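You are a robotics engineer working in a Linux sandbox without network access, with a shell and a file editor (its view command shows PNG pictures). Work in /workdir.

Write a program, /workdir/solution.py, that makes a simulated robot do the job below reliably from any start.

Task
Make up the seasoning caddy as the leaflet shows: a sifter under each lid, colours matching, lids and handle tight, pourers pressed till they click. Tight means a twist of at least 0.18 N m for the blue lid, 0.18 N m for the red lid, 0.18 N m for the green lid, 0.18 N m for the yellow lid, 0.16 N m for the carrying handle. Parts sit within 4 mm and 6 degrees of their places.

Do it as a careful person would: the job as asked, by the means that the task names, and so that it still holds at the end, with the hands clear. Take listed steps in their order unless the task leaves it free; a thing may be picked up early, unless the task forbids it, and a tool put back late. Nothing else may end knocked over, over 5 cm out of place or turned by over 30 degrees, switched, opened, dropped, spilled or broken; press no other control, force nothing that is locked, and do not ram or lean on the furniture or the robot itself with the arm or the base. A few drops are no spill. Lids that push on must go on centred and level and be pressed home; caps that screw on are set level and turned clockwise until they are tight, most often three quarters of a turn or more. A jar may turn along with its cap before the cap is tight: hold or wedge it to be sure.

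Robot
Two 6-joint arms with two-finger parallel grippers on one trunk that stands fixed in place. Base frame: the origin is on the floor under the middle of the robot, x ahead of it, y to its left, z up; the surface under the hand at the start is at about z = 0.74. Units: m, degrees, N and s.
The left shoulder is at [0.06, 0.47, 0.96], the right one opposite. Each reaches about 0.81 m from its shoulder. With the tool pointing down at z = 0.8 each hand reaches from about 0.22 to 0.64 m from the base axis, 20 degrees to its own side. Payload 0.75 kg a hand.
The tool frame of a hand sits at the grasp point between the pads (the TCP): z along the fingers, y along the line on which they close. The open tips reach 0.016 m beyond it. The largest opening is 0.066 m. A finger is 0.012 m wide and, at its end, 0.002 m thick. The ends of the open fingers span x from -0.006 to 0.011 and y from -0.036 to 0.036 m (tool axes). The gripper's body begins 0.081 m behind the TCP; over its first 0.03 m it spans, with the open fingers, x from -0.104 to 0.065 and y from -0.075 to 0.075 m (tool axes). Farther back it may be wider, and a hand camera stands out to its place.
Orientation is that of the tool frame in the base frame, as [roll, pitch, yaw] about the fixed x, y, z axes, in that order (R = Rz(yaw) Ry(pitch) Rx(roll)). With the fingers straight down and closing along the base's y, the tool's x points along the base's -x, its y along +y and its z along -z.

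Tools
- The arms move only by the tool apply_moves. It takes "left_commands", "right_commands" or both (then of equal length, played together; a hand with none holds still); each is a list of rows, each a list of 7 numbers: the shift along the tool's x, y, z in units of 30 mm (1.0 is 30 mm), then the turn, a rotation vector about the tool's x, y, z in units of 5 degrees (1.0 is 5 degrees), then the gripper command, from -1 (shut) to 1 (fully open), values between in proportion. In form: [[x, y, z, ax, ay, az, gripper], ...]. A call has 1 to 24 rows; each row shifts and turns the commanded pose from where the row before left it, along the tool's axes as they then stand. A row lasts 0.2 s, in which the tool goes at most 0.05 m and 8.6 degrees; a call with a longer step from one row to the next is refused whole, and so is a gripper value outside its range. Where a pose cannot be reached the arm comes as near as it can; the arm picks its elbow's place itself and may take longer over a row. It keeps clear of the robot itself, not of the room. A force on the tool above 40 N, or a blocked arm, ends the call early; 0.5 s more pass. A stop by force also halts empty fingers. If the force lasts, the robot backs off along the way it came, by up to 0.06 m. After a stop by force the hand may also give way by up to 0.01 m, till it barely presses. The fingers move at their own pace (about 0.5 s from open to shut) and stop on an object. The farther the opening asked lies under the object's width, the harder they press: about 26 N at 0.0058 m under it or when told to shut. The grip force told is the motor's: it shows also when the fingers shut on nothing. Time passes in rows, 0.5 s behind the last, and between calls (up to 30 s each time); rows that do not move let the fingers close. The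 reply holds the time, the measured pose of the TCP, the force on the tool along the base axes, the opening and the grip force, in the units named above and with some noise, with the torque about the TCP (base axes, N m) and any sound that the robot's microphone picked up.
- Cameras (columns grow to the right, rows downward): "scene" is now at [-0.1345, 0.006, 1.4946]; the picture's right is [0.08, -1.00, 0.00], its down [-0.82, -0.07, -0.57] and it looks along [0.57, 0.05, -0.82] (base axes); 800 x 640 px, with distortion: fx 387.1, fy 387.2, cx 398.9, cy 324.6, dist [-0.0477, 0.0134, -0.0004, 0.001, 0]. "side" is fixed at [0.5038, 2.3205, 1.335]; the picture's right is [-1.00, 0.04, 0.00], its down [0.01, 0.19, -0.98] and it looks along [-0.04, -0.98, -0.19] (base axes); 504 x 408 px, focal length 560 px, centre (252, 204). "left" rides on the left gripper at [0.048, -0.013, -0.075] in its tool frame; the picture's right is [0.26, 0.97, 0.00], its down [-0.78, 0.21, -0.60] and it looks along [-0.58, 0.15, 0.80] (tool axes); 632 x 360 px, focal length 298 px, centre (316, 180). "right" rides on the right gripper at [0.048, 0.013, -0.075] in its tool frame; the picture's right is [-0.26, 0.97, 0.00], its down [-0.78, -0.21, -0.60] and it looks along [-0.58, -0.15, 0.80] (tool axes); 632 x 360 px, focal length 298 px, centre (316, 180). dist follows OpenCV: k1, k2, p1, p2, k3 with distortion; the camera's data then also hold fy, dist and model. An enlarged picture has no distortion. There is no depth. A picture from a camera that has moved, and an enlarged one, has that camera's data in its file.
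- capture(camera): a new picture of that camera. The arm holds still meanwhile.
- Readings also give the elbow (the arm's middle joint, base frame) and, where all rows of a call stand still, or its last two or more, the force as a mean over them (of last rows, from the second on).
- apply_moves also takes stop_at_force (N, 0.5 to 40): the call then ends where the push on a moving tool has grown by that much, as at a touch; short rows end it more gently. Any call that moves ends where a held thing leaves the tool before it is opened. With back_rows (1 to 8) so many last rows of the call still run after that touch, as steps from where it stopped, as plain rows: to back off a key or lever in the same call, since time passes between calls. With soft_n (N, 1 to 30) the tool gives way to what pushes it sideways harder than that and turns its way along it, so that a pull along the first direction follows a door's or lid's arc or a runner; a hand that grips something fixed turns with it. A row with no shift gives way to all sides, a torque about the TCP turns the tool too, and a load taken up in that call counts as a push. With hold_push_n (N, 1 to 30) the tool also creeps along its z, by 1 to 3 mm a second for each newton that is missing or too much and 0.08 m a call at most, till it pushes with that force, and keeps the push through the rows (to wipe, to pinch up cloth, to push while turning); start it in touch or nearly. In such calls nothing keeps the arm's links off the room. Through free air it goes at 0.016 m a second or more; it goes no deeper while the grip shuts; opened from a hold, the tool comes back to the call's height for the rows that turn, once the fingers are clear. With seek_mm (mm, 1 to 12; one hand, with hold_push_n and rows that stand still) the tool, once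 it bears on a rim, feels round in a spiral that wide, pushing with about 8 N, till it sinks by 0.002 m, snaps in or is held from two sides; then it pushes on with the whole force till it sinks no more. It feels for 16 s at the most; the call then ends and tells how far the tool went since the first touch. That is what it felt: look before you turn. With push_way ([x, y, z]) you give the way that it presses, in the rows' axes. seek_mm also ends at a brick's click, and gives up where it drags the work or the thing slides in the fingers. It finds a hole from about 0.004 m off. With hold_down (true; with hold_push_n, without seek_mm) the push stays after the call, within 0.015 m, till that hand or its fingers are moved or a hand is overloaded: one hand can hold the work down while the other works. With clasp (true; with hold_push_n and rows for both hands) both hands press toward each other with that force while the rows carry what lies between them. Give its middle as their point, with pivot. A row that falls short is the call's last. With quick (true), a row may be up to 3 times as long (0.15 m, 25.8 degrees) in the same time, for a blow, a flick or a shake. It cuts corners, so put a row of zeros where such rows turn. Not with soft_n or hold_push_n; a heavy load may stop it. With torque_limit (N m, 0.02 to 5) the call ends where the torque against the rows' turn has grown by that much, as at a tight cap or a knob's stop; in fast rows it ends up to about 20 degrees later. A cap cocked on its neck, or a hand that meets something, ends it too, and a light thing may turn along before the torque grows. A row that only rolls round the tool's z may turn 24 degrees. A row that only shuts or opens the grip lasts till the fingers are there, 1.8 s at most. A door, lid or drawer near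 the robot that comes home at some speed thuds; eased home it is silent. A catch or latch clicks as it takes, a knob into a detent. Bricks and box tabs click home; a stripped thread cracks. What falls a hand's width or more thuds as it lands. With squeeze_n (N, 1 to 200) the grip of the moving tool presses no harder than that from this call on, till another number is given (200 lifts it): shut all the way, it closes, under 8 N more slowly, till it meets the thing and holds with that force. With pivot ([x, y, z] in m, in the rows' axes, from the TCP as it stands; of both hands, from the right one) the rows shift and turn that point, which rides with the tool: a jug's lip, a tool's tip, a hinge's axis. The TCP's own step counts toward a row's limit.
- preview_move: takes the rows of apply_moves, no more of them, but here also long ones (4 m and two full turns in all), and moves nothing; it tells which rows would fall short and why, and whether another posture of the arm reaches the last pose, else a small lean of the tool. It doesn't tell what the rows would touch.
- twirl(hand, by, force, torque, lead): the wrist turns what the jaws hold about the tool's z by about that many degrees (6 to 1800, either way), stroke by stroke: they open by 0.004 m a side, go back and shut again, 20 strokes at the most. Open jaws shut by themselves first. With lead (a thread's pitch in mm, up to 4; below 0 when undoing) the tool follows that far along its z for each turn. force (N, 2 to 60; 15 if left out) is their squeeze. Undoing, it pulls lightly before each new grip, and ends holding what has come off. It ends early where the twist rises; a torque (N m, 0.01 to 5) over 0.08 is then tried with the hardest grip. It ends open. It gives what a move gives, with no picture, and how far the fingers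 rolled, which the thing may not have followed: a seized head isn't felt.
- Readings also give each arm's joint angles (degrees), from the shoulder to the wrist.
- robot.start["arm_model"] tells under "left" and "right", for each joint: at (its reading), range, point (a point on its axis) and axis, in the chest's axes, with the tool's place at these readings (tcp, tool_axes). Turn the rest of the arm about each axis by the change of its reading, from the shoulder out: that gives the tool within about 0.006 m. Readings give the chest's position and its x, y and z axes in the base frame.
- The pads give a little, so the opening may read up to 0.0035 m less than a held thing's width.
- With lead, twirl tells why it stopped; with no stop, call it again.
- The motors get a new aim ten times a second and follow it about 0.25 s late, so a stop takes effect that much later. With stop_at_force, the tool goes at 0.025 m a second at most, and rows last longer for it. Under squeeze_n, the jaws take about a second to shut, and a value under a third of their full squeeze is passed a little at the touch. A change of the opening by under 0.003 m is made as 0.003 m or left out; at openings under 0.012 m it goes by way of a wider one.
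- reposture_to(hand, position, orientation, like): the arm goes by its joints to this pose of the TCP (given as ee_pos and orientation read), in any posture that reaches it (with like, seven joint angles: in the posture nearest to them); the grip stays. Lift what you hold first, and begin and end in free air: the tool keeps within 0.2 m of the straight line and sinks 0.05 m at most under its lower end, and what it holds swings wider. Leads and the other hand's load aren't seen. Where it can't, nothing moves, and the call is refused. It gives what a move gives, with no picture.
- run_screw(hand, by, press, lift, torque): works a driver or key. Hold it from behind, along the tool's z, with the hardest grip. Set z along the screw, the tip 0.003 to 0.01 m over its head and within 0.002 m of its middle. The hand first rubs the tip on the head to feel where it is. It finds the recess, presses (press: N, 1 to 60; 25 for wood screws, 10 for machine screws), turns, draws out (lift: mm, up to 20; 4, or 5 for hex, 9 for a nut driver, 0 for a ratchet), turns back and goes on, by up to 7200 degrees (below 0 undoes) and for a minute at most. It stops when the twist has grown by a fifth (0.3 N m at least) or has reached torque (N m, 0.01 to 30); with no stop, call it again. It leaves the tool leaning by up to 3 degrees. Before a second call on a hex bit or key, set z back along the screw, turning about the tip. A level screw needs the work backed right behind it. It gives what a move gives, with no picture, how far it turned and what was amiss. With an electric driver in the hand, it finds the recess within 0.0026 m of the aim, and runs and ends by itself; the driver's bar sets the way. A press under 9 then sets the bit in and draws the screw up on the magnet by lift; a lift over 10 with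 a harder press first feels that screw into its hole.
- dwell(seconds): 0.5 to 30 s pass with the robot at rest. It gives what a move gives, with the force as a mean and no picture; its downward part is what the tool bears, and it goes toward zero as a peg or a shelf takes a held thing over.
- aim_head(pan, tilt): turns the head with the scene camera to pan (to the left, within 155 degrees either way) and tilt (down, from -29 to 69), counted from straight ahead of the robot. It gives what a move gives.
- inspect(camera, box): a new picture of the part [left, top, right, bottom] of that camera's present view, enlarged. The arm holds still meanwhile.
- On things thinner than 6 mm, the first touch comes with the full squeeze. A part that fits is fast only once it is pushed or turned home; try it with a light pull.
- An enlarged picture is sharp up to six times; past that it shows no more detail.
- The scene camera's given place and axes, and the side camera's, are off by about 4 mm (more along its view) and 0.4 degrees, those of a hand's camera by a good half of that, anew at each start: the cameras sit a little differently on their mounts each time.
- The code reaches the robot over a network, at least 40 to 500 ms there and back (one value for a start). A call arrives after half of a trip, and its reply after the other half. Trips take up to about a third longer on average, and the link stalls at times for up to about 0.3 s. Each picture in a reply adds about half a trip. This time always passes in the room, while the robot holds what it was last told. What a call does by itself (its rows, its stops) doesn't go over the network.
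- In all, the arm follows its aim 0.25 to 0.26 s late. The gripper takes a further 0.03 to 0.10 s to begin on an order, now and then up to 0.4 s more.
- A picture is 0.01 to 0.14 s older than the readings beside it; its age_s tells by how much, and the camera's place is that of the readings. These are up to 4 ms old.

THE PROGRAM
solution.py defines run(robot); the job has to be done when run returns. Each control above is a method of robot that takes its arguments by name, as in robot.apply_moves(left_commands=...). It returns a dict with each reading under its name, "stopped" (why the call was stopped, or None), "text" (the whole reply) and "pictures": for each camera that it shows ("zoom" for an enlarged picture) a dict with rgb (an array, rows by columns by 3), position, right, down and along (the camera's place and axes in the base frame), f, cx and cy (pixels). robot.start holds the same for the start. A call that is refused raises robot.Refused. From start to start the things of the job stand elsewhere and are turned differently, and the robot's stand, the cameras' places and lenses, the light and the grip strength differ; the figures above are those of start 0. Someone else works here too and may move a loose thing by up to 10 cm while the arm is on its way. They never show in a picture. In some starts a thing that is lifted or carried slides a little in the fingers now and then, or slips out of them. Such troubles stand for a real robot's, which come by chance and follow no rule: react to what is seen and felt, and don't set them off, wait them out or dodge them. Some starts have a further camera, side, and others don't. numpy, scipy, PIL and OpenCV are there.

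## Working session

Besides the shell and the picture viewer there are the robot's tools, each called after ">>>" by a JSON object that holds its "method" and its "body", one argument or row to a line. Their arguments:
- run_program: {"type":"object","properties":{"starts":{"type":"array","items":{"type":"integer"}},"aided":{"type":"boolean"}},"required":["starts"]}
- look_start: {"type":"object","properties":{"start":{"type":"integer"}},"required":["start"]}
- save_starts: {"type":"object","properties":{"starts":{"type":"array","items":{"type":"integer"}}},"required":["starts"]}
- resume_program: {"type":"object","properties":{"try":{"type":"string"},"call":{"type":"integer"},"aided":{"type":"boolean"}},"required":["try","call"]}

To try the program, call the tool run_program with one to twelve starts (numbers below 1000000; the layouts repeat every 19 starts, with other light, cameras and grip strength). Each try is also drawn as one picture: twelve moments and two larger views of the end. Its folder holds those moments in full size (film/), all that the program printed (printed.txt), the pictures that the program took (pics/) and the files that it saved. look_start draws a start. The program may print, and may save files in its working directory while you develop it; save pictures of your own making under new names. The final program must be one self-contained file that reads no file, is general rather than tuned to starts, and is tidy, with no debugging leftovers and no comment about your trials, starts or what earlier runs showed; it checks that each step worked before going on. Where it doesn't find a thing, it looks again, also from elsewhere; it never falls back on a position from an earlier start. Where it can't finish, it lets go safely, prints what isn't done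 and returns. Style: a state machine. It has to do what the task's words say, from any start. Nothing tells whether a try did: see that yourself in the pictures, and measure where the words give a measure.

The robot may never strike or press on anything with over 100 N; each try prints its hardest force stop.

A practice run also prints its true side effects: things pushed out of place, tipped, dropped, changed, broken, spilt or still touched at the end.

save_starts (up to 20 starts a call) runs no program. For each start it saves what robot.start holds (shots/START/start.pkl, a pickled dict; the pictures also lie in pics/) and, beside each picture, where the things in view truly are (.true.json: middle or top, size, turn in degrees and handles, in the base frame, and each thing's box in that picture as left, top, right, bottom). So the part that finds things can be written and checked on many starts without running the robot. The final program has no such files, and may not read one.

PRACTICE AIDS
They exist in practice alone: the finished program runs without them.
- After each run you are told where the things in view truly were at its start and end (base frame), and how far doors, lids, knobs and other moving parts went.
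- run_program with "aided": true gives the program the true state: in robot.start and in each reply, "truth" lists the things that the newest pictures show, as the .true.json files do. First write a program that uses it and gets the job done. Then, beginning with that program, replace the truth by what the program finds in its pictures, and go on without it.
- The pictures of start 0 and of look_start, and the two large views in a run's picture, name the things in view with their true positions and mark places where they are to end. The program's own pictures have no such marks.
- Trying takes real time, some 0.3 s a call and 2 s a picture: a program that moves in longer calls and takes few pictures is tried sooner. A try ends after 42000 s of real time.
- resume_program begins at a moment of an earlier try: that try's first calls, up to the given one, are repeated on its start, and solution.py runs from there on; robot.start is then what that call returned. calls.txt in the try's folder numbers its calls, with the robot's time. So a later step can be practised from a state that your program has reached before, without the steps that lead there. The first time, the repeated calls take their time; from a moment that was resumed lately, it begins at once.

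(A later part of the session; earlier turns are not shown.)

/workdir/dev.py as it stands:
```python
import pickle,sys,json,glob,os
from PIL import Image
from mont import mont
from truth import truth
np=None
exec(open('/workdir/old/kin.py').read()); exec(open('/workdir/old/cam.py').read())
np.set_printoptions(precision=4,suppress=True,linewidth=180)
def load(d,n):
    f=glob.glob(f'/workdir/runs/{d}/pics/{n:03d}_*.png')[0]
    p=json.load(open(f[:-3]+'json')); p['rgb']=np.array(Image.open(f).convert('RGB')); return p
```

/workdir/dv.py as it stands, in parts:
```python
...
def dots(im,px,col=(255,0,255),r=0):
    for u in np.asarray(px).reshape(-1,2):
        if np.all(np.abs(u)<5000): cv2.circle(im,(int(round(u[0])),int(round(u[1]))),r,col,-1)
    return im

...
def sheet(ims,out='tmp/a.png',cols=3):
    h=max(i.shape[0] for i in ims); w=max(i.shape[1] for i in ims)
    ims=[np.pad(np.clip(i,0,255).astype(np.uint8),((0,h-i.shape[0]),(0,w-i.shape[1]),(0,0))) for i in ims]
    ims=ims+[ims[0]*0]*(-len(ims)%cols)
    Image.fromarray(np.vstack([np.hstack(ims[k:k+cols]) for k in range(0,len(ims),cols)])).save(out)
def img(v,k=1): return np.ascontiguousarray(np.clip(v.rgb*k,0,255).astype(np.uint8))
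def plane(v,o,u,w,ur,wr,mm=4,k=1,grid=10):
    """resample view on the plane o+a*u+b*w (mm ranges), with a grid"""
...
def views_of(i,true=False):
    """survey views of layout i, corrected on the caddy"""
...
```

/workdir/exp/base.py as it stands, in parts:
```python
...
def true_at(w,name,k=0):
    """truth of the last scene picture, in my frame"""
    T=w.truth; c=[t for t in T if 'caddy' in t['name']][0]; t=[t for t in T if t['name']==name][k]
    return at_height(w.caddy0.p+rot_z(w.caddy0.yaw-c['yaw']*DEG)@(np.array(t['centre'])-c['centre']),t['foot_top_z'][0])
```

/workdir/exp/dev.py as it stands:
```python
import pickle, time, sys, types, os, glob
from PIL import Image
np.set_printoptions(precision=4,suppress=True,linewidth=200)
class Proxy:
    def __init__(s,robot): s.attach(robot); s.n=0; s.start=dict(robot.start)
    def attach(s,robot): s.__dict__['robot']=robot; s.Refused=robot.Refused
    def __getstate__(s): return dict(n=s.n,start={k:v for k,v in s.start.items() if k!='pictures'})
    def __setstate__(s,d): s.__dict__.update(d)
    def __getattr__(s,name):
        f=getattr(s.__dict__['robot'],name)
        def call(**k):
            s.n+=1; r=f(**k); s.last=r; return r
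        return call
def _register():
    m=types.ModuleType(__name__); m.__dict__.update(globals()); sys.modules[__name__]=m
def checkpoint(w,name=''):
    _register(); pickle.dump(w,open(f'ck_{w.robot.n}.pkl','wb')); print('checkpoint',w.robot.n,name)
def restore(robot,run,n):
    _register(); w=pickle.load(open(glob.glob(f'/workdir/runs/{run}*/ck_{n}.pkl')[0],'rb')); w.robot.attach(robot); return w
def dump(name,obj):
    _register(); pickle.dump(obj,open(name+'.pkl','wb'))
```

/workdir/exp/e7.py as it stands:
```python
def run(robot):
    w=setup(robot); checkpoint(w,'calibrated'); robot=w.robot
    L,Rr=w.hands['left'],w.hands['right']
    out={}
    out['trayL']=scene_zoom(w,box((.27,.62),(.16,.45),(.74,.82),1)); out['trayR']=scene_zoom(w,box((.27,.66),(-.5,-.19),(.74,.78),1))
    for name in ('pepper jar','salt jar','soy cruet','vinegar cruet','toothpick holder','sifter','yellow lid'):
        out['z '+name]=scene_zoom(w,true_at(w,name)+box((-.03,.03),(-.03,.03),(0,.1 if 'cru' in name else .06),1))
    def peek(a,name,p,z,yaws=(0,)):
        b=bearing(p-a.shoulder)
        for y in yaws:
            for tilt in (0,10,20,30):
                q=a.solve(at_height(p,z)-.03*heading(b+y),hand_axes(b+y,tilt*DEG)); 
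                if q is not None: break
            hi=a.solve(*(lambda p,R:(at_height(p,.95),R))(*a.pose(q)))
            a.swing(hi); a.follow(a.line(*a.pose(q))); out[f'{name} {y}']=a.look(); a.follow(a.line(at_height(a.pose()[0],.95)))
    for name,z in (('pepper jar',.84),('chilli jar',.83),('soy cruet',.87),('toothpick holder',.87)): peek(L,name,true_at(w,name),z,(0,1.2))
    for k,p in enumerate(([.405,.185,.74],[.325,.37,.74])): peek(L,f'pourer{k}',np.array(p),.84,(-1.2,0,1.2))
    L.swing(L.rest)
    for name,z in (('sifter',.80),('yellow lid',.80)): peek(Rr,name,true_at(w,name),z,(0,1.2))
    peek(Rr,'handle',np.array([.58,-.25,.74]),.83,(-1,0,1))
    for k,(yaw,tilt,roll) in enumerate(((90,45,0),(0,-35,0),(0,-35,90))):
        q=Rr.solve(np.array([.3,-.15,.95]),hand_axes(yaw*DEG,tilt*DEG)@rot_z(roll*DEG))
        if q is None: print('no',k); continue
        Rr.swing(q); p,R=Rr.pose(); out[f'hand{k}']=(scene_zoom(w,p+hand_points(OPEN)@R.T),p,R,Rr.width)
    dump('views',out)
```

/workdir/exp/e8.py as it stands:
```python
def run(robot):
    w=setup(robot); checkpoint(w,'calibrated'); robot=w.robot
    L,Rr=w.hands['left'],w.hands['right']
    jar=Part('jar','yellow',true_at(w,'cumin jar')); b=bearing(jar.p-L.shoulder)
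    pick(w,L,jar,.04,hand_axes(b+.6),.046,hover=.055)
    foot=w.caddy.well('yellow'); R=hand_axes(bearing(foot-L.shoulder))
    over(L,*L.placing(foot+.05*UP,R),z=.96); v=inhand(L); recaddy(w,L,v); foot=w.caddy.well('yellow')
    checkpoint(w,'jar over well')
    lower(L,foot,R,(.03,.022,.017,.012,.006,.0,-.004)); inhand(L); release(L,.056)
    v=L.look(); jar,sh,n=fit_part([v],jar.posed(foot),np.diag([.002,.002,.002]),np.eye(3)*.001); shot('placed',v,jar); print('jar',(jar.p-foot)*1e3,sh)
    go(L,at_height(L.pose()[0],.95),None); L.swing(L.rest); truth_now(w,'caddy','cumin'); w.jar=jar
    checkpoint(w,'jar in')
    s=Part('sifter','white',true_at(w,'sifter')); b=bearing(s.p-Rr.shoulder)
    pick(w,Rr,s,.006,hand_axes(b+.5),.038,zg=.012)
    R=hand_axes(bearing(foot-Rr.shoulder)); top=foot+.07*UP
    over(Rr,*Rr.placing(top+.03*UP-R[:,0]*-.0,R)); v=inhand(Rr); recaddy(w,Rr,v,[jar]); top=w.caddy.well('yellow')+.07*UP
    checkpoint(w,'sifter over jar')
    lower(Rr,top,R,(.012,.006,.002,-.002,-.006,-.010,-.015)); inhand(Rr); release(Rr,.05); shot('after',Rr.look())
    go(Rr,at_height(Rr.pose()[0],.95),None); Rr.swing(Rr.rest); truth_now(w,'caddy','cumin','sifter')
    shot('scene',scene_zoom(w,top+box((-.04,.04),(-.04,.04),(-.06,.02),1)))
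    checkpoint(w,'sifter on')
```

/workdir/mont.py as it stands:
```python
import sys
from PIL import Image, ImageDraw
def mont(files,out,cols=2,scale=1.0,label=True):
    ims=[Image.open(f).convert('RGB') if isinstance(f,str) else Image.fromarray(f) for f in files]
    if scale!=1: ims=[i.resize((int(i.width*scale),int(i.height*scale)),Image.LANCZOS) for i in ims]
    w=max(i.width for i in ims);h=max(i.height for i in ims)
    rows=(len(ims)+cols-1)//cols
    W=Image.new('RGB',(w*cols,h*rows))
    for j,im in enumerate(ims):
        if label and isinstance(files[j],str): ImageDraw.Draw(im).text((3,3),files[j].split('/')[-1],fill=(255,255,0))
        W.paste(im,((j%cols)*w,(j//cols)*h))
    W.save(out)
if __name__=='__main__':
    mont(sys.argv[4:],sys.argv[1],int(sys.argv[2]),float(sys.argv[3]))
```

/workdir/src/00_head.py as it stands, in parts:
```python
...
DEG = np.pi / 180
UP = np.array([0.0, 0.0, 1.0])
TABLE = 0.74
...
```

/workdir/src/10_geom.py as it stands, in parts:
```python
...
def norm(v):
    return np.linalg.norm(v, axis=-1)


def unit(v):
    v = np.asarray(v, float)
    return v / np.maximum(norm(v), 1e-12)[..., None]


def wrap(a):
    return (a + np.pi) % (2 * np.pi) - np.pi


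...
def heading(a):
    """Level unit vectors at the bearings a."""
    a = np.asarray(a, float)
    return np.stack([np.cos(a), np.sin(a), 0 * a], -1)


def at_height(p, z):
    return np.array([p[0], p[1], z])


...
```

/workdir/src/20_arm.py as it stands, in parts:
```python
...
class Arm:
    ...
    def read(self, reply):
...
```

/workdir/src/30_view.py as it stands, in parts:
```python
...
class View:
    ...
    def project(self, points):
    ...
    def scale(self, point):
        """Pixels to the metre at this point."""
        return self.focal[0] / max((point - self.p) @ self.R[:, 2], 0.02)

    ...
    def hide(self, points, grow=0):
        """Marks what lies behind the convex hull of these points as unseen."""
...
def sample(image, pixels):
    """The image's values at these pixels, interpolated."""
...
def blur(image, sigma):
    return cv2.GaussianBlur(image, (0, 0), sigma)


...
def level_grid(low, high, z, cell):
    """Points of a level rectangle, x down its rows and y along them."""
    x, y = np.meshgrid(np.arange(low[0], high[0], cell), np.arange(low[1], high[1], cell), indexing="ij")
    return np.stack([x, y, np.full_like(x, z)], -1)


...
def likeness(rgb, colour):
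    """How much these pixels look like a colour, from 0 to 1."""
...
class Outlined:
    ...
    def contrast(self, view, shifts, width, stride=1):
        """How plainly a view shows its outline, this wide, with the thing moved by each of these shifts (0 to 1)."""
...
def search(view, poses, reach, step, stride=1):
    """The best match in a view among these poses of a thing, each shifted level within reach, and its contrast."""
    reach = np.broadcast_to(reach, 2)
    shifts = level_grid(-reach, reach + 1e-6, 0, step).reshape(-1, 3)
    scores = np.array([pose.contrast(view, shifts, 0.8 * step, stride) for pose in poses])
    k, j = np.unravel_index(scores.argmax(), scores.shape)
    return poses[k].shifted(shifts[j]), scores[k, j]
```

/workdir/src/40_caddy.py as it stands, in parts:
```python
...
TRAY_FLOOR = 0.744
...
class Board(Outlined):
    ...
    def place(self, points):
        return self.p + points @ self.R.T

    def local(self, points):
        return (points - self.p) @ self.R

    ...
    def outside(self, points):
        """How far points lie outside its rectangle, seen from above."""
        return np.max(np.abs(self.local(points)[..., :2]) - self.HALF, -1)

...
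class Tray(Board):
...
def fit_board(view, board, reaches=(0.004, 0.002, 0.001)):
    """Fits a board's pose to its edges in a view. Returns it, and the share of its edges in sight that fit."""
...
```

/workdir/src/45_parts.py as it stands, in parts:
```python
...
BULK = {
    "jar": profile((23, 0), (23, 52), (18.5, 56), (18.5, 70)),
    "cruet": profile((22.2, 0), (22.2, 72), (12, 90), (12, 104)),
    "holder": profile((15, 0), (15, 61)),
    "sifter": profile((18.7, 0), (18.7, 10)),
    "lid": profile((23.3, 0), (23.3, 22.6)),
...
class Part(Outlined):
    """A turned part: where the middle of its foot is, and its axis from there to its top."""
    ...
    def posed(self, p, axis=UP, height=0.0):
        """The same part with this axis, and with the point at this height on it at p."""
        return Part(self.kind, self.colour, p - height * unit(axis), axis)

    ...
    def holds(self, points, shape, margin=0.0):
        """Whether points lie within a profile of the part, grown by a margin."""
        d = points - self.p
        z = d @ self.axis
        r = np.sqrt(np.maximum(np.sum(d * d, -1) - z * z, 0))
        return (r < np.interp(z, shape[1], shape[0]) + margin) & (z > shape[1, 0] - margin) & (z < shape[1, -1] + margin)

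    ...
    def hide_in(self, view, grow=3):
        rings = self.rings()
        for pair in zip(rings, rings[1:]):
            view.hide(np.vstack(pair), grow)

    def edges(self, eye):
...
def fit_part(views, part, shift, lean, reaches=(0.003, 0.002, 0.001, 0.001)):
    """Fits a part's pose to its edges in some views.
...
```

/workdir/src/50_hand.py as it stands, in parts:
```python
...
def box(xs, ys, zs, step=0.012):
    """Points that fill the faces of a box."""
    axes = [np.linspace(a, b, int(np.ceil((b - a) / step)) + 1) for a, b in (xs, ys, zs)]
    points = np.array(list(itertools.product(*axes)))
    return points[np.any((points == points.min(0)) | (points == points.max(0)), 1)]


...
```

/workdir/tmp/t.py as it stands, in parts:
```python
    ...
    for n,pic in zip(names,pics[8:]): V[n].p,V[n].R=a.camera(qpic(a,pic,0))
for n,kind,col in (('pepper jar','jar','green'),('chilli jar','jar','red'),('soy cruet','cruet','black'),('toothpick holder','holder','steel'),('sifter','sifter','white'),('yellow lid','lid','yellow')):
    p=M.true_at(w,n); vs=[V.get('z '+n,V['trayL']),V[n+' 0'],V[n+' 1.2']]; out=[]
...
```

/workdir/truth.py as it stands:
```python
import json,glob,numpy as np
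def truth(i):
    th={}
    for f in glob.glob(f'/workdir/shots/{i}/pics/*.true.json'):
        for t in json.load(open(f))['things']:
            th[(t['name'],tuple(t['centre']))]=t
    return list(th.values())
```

View /workdir/tmp/a.png

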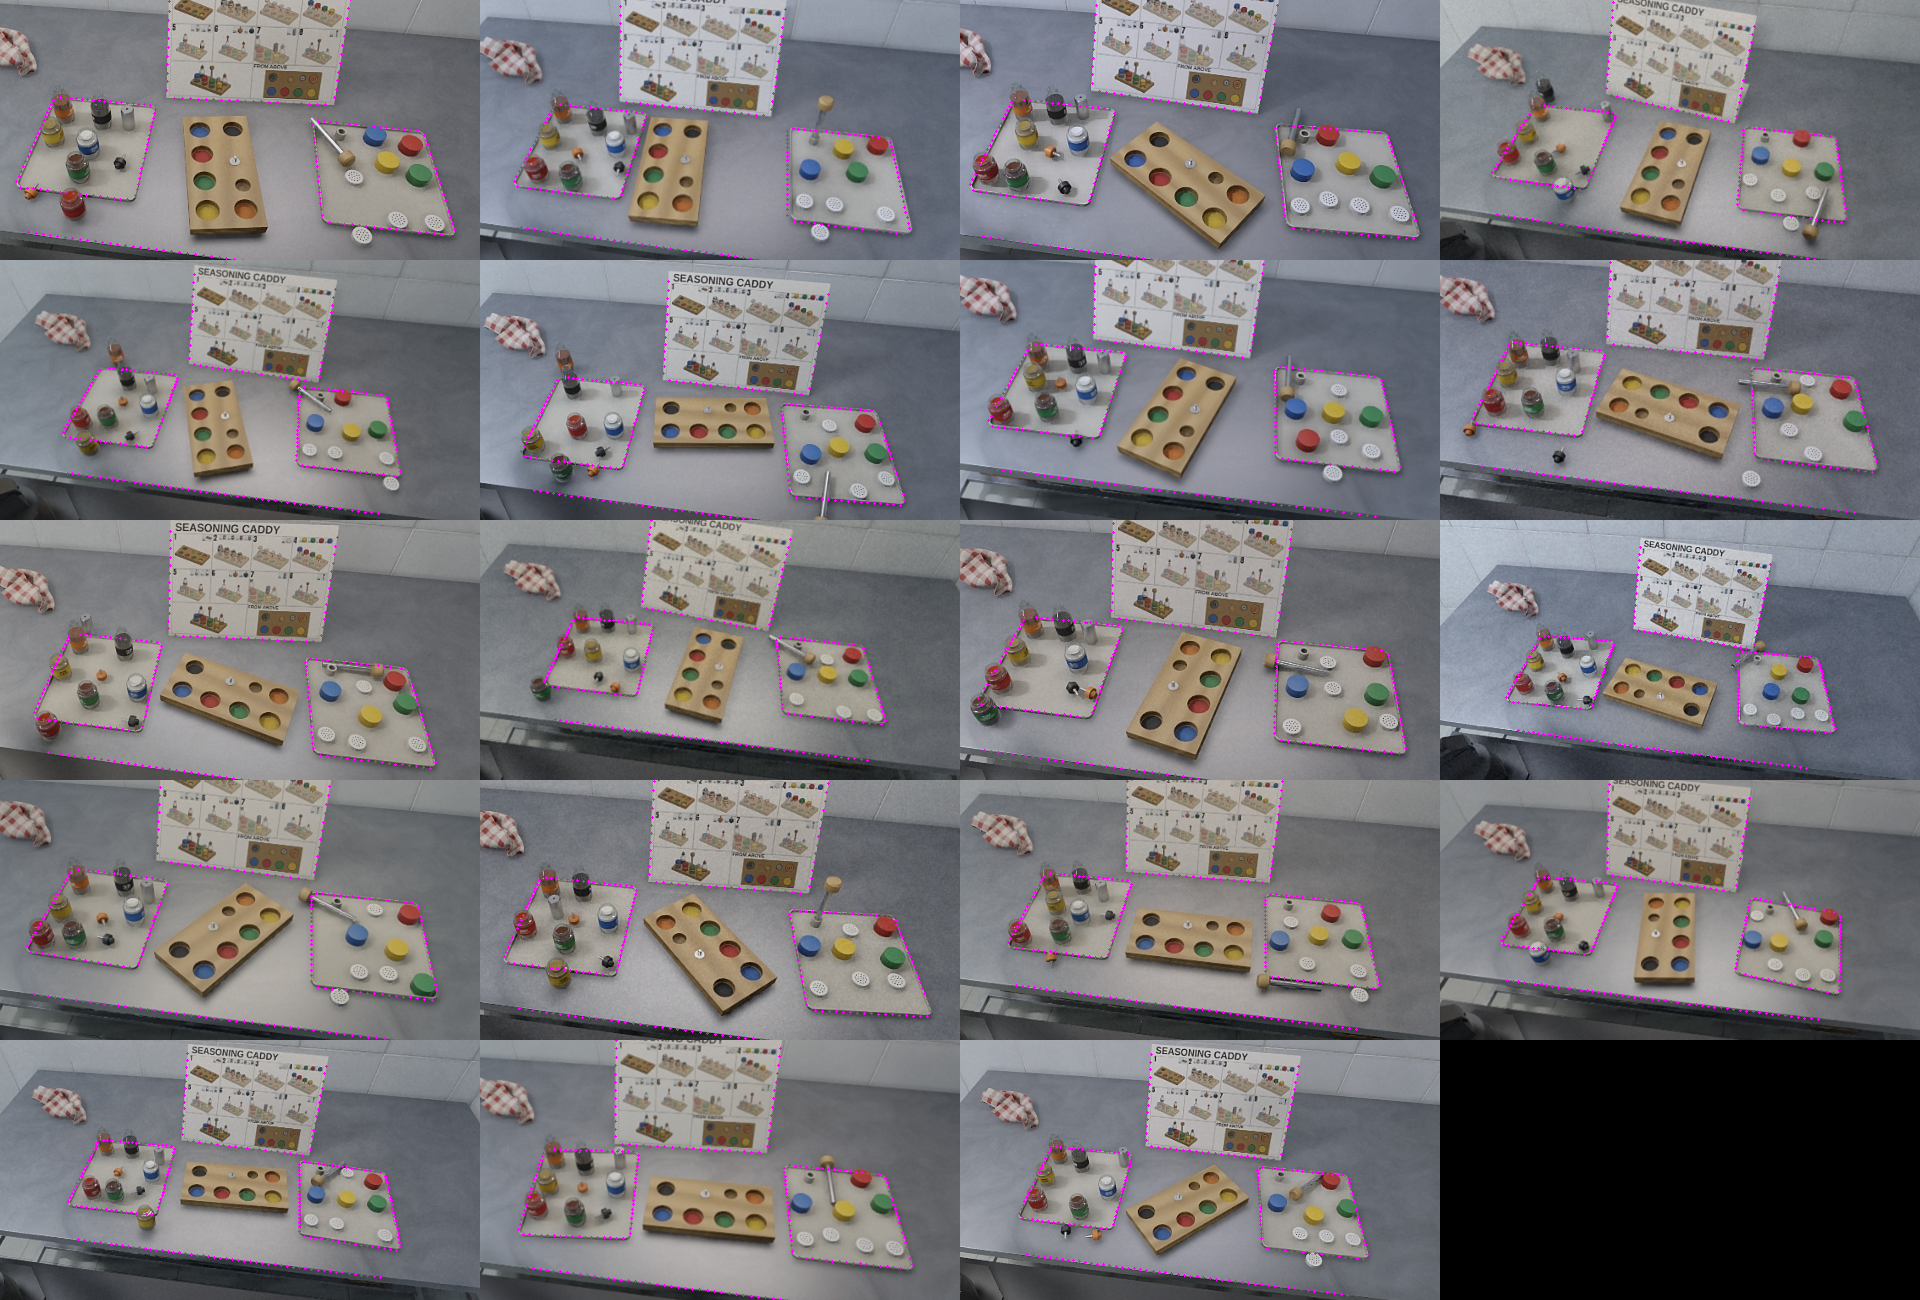

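```bash
cd /workdir && python3 - <<'E'
s=open('/workdir/src/45_parts.py').read().rstrip()+'\n'
s+='''

def resting_poses(part, point, yaws):
    """Ways in which a part may rest with its thickest place over a point of the floor."""
    if part.kind == "pourer":
        return [part.posed(point + part.radius * UP, heading(yaw), 0.015) for yaw in yaws]
    if part.kind == "handle":
        return [part.posed(point + part.radius * UP, heading(yaw) + 0.03 * UP, 0.1455) for yaw in yaws]
    return [part.posed(point)]


def fit_resting(views, part, reaches=(0.003, 0.002, 0.001, 0.001)):
    """Fits the pose of a part that is known to rest on a floor."""
    if part.kind in ("pourer", "handle"):
        lean = np.stack([5 * DEG * UP, 3 * DEG * np.cross(part.axis, UP), 0 * UP], 1)
        return fit_part(views, part, np.diag([0.004, 0.004, 0.001]), lean, reaches)
    return fit_part(views, part, np.diag([0.004, 0.004, 0.0003]), np.zeros((3, 3)), reaches)


def find_resting(view, part, floor):
    """The best match in a view for a part that rests on one of these floor points, and its contrast."""
    centre = floor.mean(0)
    shifts = floor - centre
    yaws = np.arange(0, 360, 6 if part.kind == "handle" else 20) * DEG
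    poses = resting_poses(part, centre, yaws)
    scores = np.zeros((len(poses), len(shifts)))
    colour = blur(likeness(view.rgb, part.colour) * (1 - view.hidden), 0.002 * view.scale(centre))
    for k, pose in enumerate(poses):
        points, inward = pose.edges(view.p)[0][:2]
        likely = sample(colour, view.project((points + 0.003 * inward)[::6] + shifts[:, None])).mean(1) > 0.2
        if likely.any():
            scores[k, likely] = pose.contrast(view, shifts[likely], 0.0025, 3)
    best = (None, 0.0)
    for _ in range(6):
        k, j = np.unravel_index(scores.argmax(), scores.shape)
        if scores[k, j] <= 0.6 * best[1]:
            break
        near = resting_poses(part, floor[j], yaws[k] + (yaws[1] - yaws[0]) * np.array([-0.5, 0, 0.5]))
        found = fit_resting([view], search(view, near, 0.003, 0.0015)[0])[0]
        score = found.contrast(view, np.zeros((1, 3)), 0.0015)[0]
        best = max(best, (found, score), key=lambda match: match[1])
        alike = np.abs(wrap(yaws[:len(poses)] - yaws[k])) < 25 * DEG
        scores[np.ix_(alike, norm(shifts - shifts[j]) < 0.008)] = 0
    return best
'''
open('/workdir/src/45_parts.py','w').write(s)
E
cat > t5.py <<'E'
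from dv import *
def turned(kind,x,y,degs): return [kind(x,y,d*DEG) for d in degs]
NM={'blue jar':'salt jar','red jar':'chilli jar','green jar':'pepper jar','yellow jar':'cumin jar','black cruet':'soy cruet','orange cruet':'vinegar cruet','holder':'toothpick holder'}
C=('blue','red','green','yellow'); ims=[]; ALL={}
for i in eval(sys.argv[1]):
    vs,cad,T,sh=views_of(i,True); t0=time.time(); y=cad.p[1]; line=f'{i}: '; ALL[i]=[]
    for k,s in (('left',1),('right',-1)):
        v=vs[k]; tr,c=search(v,turned(Tray,.48,y+s*.31,range(-8,9,2)),.09,.005,2); tr,s2=fit_board(v,tr)
        fl=level_grid(tr.p[:2]-.23,tr.p[:2]+.23,TABLE,.003).reshape(-1,3); fl[tr.outside(fl)<0,2]=TRAY_FLOOR; fl=fl[cad.outside(fl)>.005]
        v.hide(cad.place(box((-.15,.15),(-.075,.075),(-.025,0),1)),2)
        want=[Part('jar',c) for c in C]+[Part('cruet',c) for c in('orange','black')]+[Part('pourer',c) for c in('orange','black')]+[Part('holder','steel')] if s>0 else [Part('lid',c) for c in C]+[Part('sifter','white')]*4+[Part('handle','wood'),Part('sleeve','black')]
        im=img(v)
        for p in want:
            f,sc=find_resting(v,p,fl)
            if f is None: line+=f'{p} NONE; '; continue
            ts=[t for t in T if t['name']==NM.get(str(p),str(p))]
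            e=min([(f.p-at_height(t['centre'],t['foot_top_z'][0]))*1e3 for t in ts],key=norm) if ts else None
            line+=f'{p.kind[:2]}{sc:.2f}'+('' if e is None or norm(e)<3 else f'{e.round(0)}')+' '
            if p.kind=='sleeve': line+=str((tr.local(f.p)*1e3).round(0))
            for g in f.edges(v.p): dots(im,v.project(g[0]),(0,255,255),1)
            f.hide_in(v); fl=fl[~f.holds(fl+.008*UP,BULK[f.kind],.008)]; ALL[i].append(f)
        c=v.project(tr.p).astype(int); im=np.pad(im,((100,100),(100,100),(0,0)))[c[1]-130:c[1]+330,c[0]-150:c[0]+330]; ims.append(cv2.resize(im,None,fx=.7,fy=.7,interpolation=cv2.INTER_AREA))
    print(line,'%.1fs'%(time.time()-t0))
sheet(ims[0::2],'tmp/left.png',cols=7); sheet(ims[1::2],'tmp/right.png',cols=7)
E
python3 t5.py 'range(19)'
```

```text
0: ja0.80 ja0.80 ja0.63 ja0.91 cr0.73[-3.  1. -0.] cr0.82 po0.95 po0.85 ho0.85 li0.82 li0.90 li0.77 li0.98 si1.00 si1.00 si1.00 si1.00 ha0.71 sl0.76 [103.  70.  -7.] 4.2s
1: ja0.81 ja0.86 ja0.75 ja0.87 cr0.81 cr0.88 po0.92 po0.93 ho0.84 li0.94 li0.90 li0.88 li0.96 si1.00 si1.00 si1.00 si1.00 ha0.64 sl0.42 [-153.  107.  -11.] 3.8s
2: ja0.81 ja0.82 ja0.74 ja0.89 cr0.72 cr0.88 po0.96 po0.86 ho0.79 li0.94 li0.89 li0.87 li0.96 si1.00 si1.00 si1.00 si1.00 ha0.71 sl0.71 [103.  69.  -7.] 3.9s
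3: ja0.86 ja0.78 ja0.72 ja0.88 cr0.80 cr0.69 po0.79 po0.88 ho0.87 li0.86[-3. -1. -0.] li0.90[-4. -1. -0.] li0.82[-4. -1. -0.] li0.96[-3. -1. -0.] si1.00[-3.  0.  0.] si1.00[-3. -0.  0.] si1.00 si0.98[-4. -0. -0.] ha0.71 sl0.95 [103.  70.  -7.] 3.9s
4: ja0.80 ja0.81 ja0.63 ja0.88 cr0.73 cr0.83 po0.94 po0.88 ho0.79 li0.84 li0.88 li0.72 li0.98 si1.00 si1.00 si1.00 si1.00 ha0.80 sl0.89 [98. 69. -7.] 4.1s
5: ja0.84 ja0.78 ja0.70 ja0.86 cr0.70 cr0.81 po0.99 po0.88 ho0.78 li0.91 li0.88 li0.85 li0.95 si1.00 si1.00 si1.00 si1.00 ha0.78 sl0.77 [102.  70.  -7.] 4.1s
6: ja0.87 ja0.89 ja0.77 ja0.88 cr0.66 cr0.87 po0.92 po0.74 ho0.86 li0.94 li0.90 li0.86 li0.97 si1.00 si1.00 si1.00 si1.00 ha0.73 sl0.81 [98. 70. -7.] 4.0s
7: ja0.88 ja0.82 ja0.77 ja0.89 cr0.78 cr0.84 po0.92 po0.93 ho0.73 li0.90 li0.89 li0.86 li0.94 si1.00 si1.00 si1.00 si1.00 ha0.81 sl0.87 [98. 70. -7.] 4.0s
8: ja0.85 ja0.79 ja0.57 ja0.90 cr0.81 cr0.86 po0.87 po0.82 ho0.76 li0.81 li0.89 li0.67 li0.97 si1.00 si1.00 si1.00 si1.00 ha0.80 sl0.44 [-149.   -6.  -11.] 4.3s
9: ja0.86 ja0.83 ja0.68 ja0.88 cr0.82 cr0.82 po0.93 po0.89 ho0.85 li0.84 li0.88 li0.82 li0.97 si1.00 si1.00 si1.00 si1.00 ha0.75 sl0.91 [98. 70. -7.] 4.1s
10: ja0.87 ja0.84 ja0.75 ja0.90 cr0.82 cr0.87 po0.94 po0.86 ho0.84 li0.88 li0.90 li0.79 li0.97 si1.00 si1.00 si1.00 si1.00 ha0.83 sl0.57 [-154.  -13.  -11.] 4.6s
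11: ja0.84 ja0.85 ja0.77 ja0.88 cr0.81 cr0.87 po0.92 po0.82 ho0.82 li0.95 li0.90 li0.85 li0.96 si1.00 si1.00 si1.00 si1.00 ha0.63 sl0.64 [100.  70.  -7.] 4.7s
12: ja0.80 ja0.82 ja0.76 ja0.78 cr0.81 cr0.88 po0.89 po0.94 ho0.72 li0.78 li0.88 li0.72 li0.96 si1.00 si1.00 si1.00 si1.00 ha0.84 sl0.83 [98. 71. -7.] 4.2s
13: ja0.79 ja0.89 ja0.74 ja0.88 cr0.83 cr0.85 po0.82 po0.88 ho0.64 li0.92 li0.92 li0.81 li0.99 si1.00 si1.00 si1.00 si1.00 ha0.71 sl0.58 [-154.   11.  -11.] 4.4s
14: ja0.79 ja0.87 ja0.64 ja0.88 cr0.66 cr0.81 po0.76 po0.82 ho0.81 li0.74 li0.88 li0.73 li0.96 si1.00 si1.00 si1.00 si1.00 ha0.84 sl0.86 [98. 70. -7.] 4.1s
15: ja0.88 ja0.82 ja0.78 ja0.87 cr0.78 cr0.90 po0.55 po0.90 ho0.89 li0.86 li0.90 li0.80 li0.98 si1.00 si1.00 si1.00 si1.00 ha0.66 sl0.92 [98. 70. -7.] 4.4s
16: ja0.82 ja0.86 ja0.78 ja0.88 cr0.81 cr0.87 po0.89 po0.84 ho0.75 li0.87 li0.86 li0.85 li0.95 si1.00 si1.00 si1.00 si1.00 ha0.73 sl0.81 [104.  70.  -7.] 4.3s
17: ja0.77 ja0.83 ja0.65 ja0.88 cr0.82 cr0.81 po0.92 po0.83 ho0.82 li0.86 li0.88 li0.77 li0.96 si1.00 si1.00 si1.00 si1.00 ha0.77 sl0.84 [103.  70.  -7.] 4.2s
18: ja0.86 ja0.81 ja0.72 ja0.91 cr0.82 cr0.84 po0.97 po0.84 ho0.88 li0.89 li0.90 li0.82 li0.98 si1.00 si1.00 si1.00 si1.00 ha0.72 sl0.81 [103.  70.  -7.] 4.5s
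```

View /workdir/tmp/left.png

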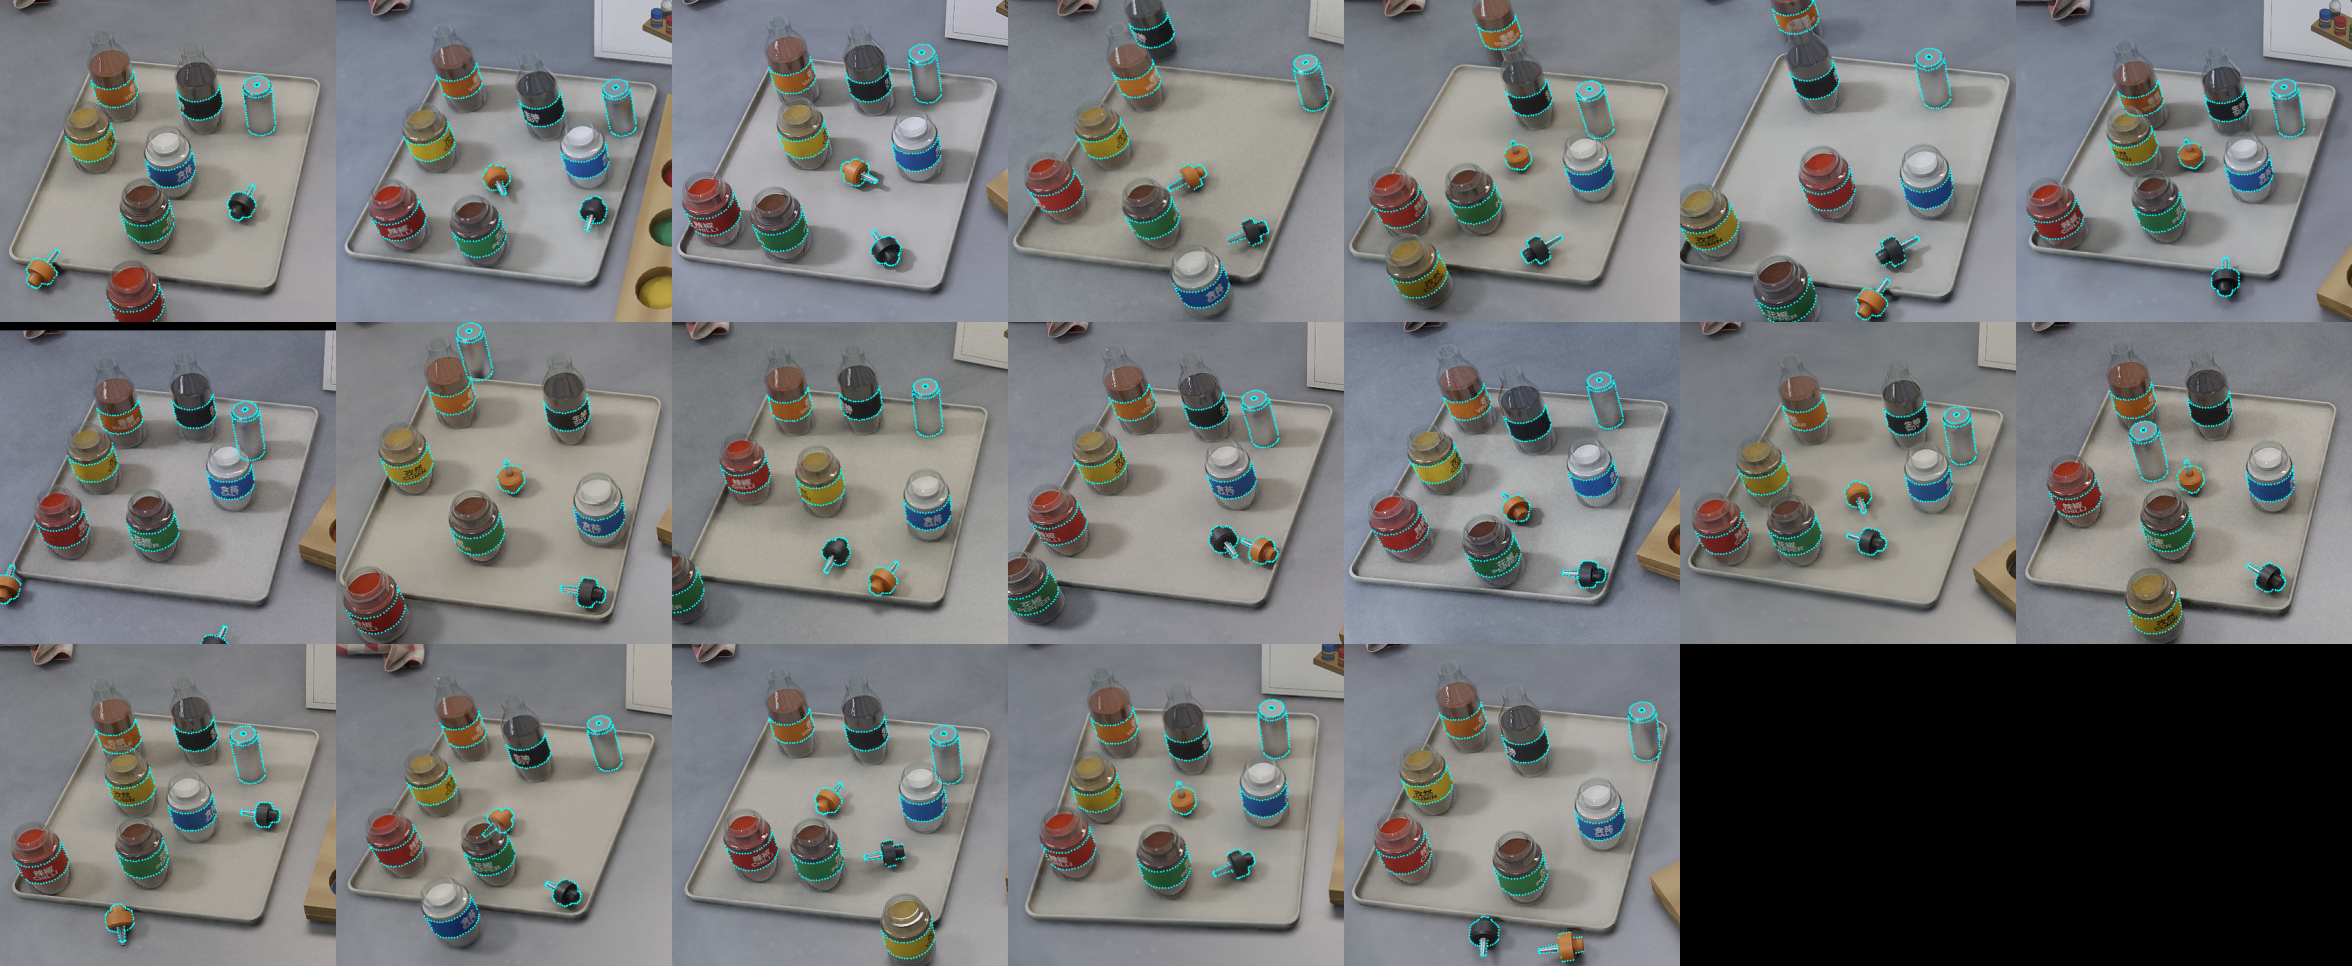

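View /workdir/tmp/right.png

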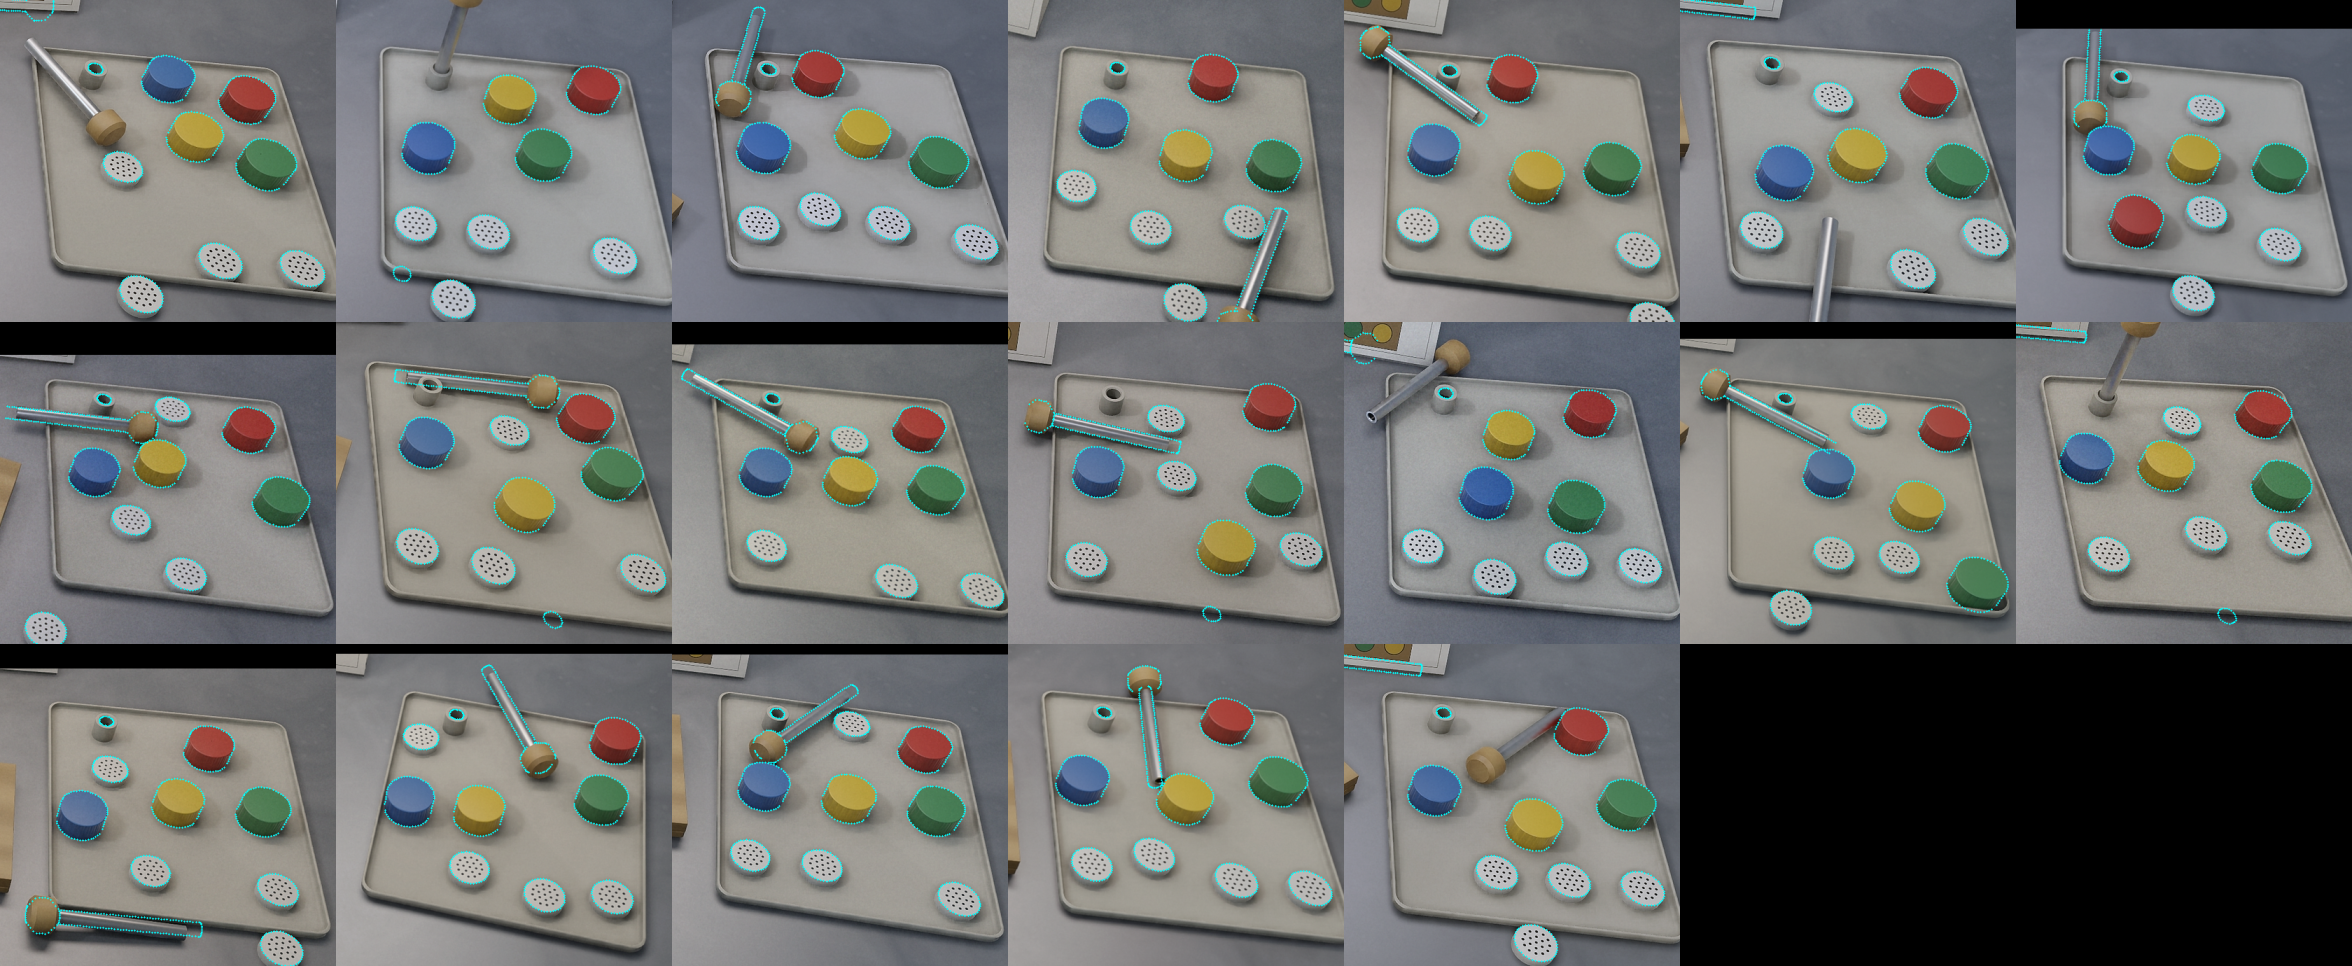

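```bash
cd /workdir && cat > t3.py <<'E'
from dv import *
ims=[]
for i in (14,10,7,4):
    vs,cad,T,sh=views_of(i,True); v=vs['right']; y=cad.p[1]
    tr,c=search(v,[Tray(.48,y-.31,d*DEG) for d in range(-8,9,2)],.09,.005,2); tr,s2=fit_board(v,tr)
    fl=level_grid(tr.p[:2]-.2,tr.p[:2]+.2,TABLE,.003).reshape(-1,3); fl[tr.outside(fl)<0,2]=TRAY_FLOOR
    f,sc=find_resting(v,Part('handle','wood'),fl); print(f.p,f.axis,sc)
    w=unit(np.cross(f.axis,v.p-f.middle))
    ims.append(plane(v,f.p,f.axis,w,(-5,170),(-22,22),mm=8,k=1.3,grid=5))
sheet(ims,cols=1)
E
python3 t3.py
```

```text
[ 0.3849 -0.257   0.7531] [-0.0444  0.9988  0.0222] 0.8359210742147345
[ 0.5354 -0.1979  0.748 ] [0.1024 0.9915 0.0807] 0.8772508303324381
[ 0.6103 -0.1248  0.7559] [-0.0448 -0.9986  0.0289] 0.8327329872298415
[ 0.5337 -0.1633  0.7538] [0.642  0.7666 0.0144] 0.8024271529241903
```

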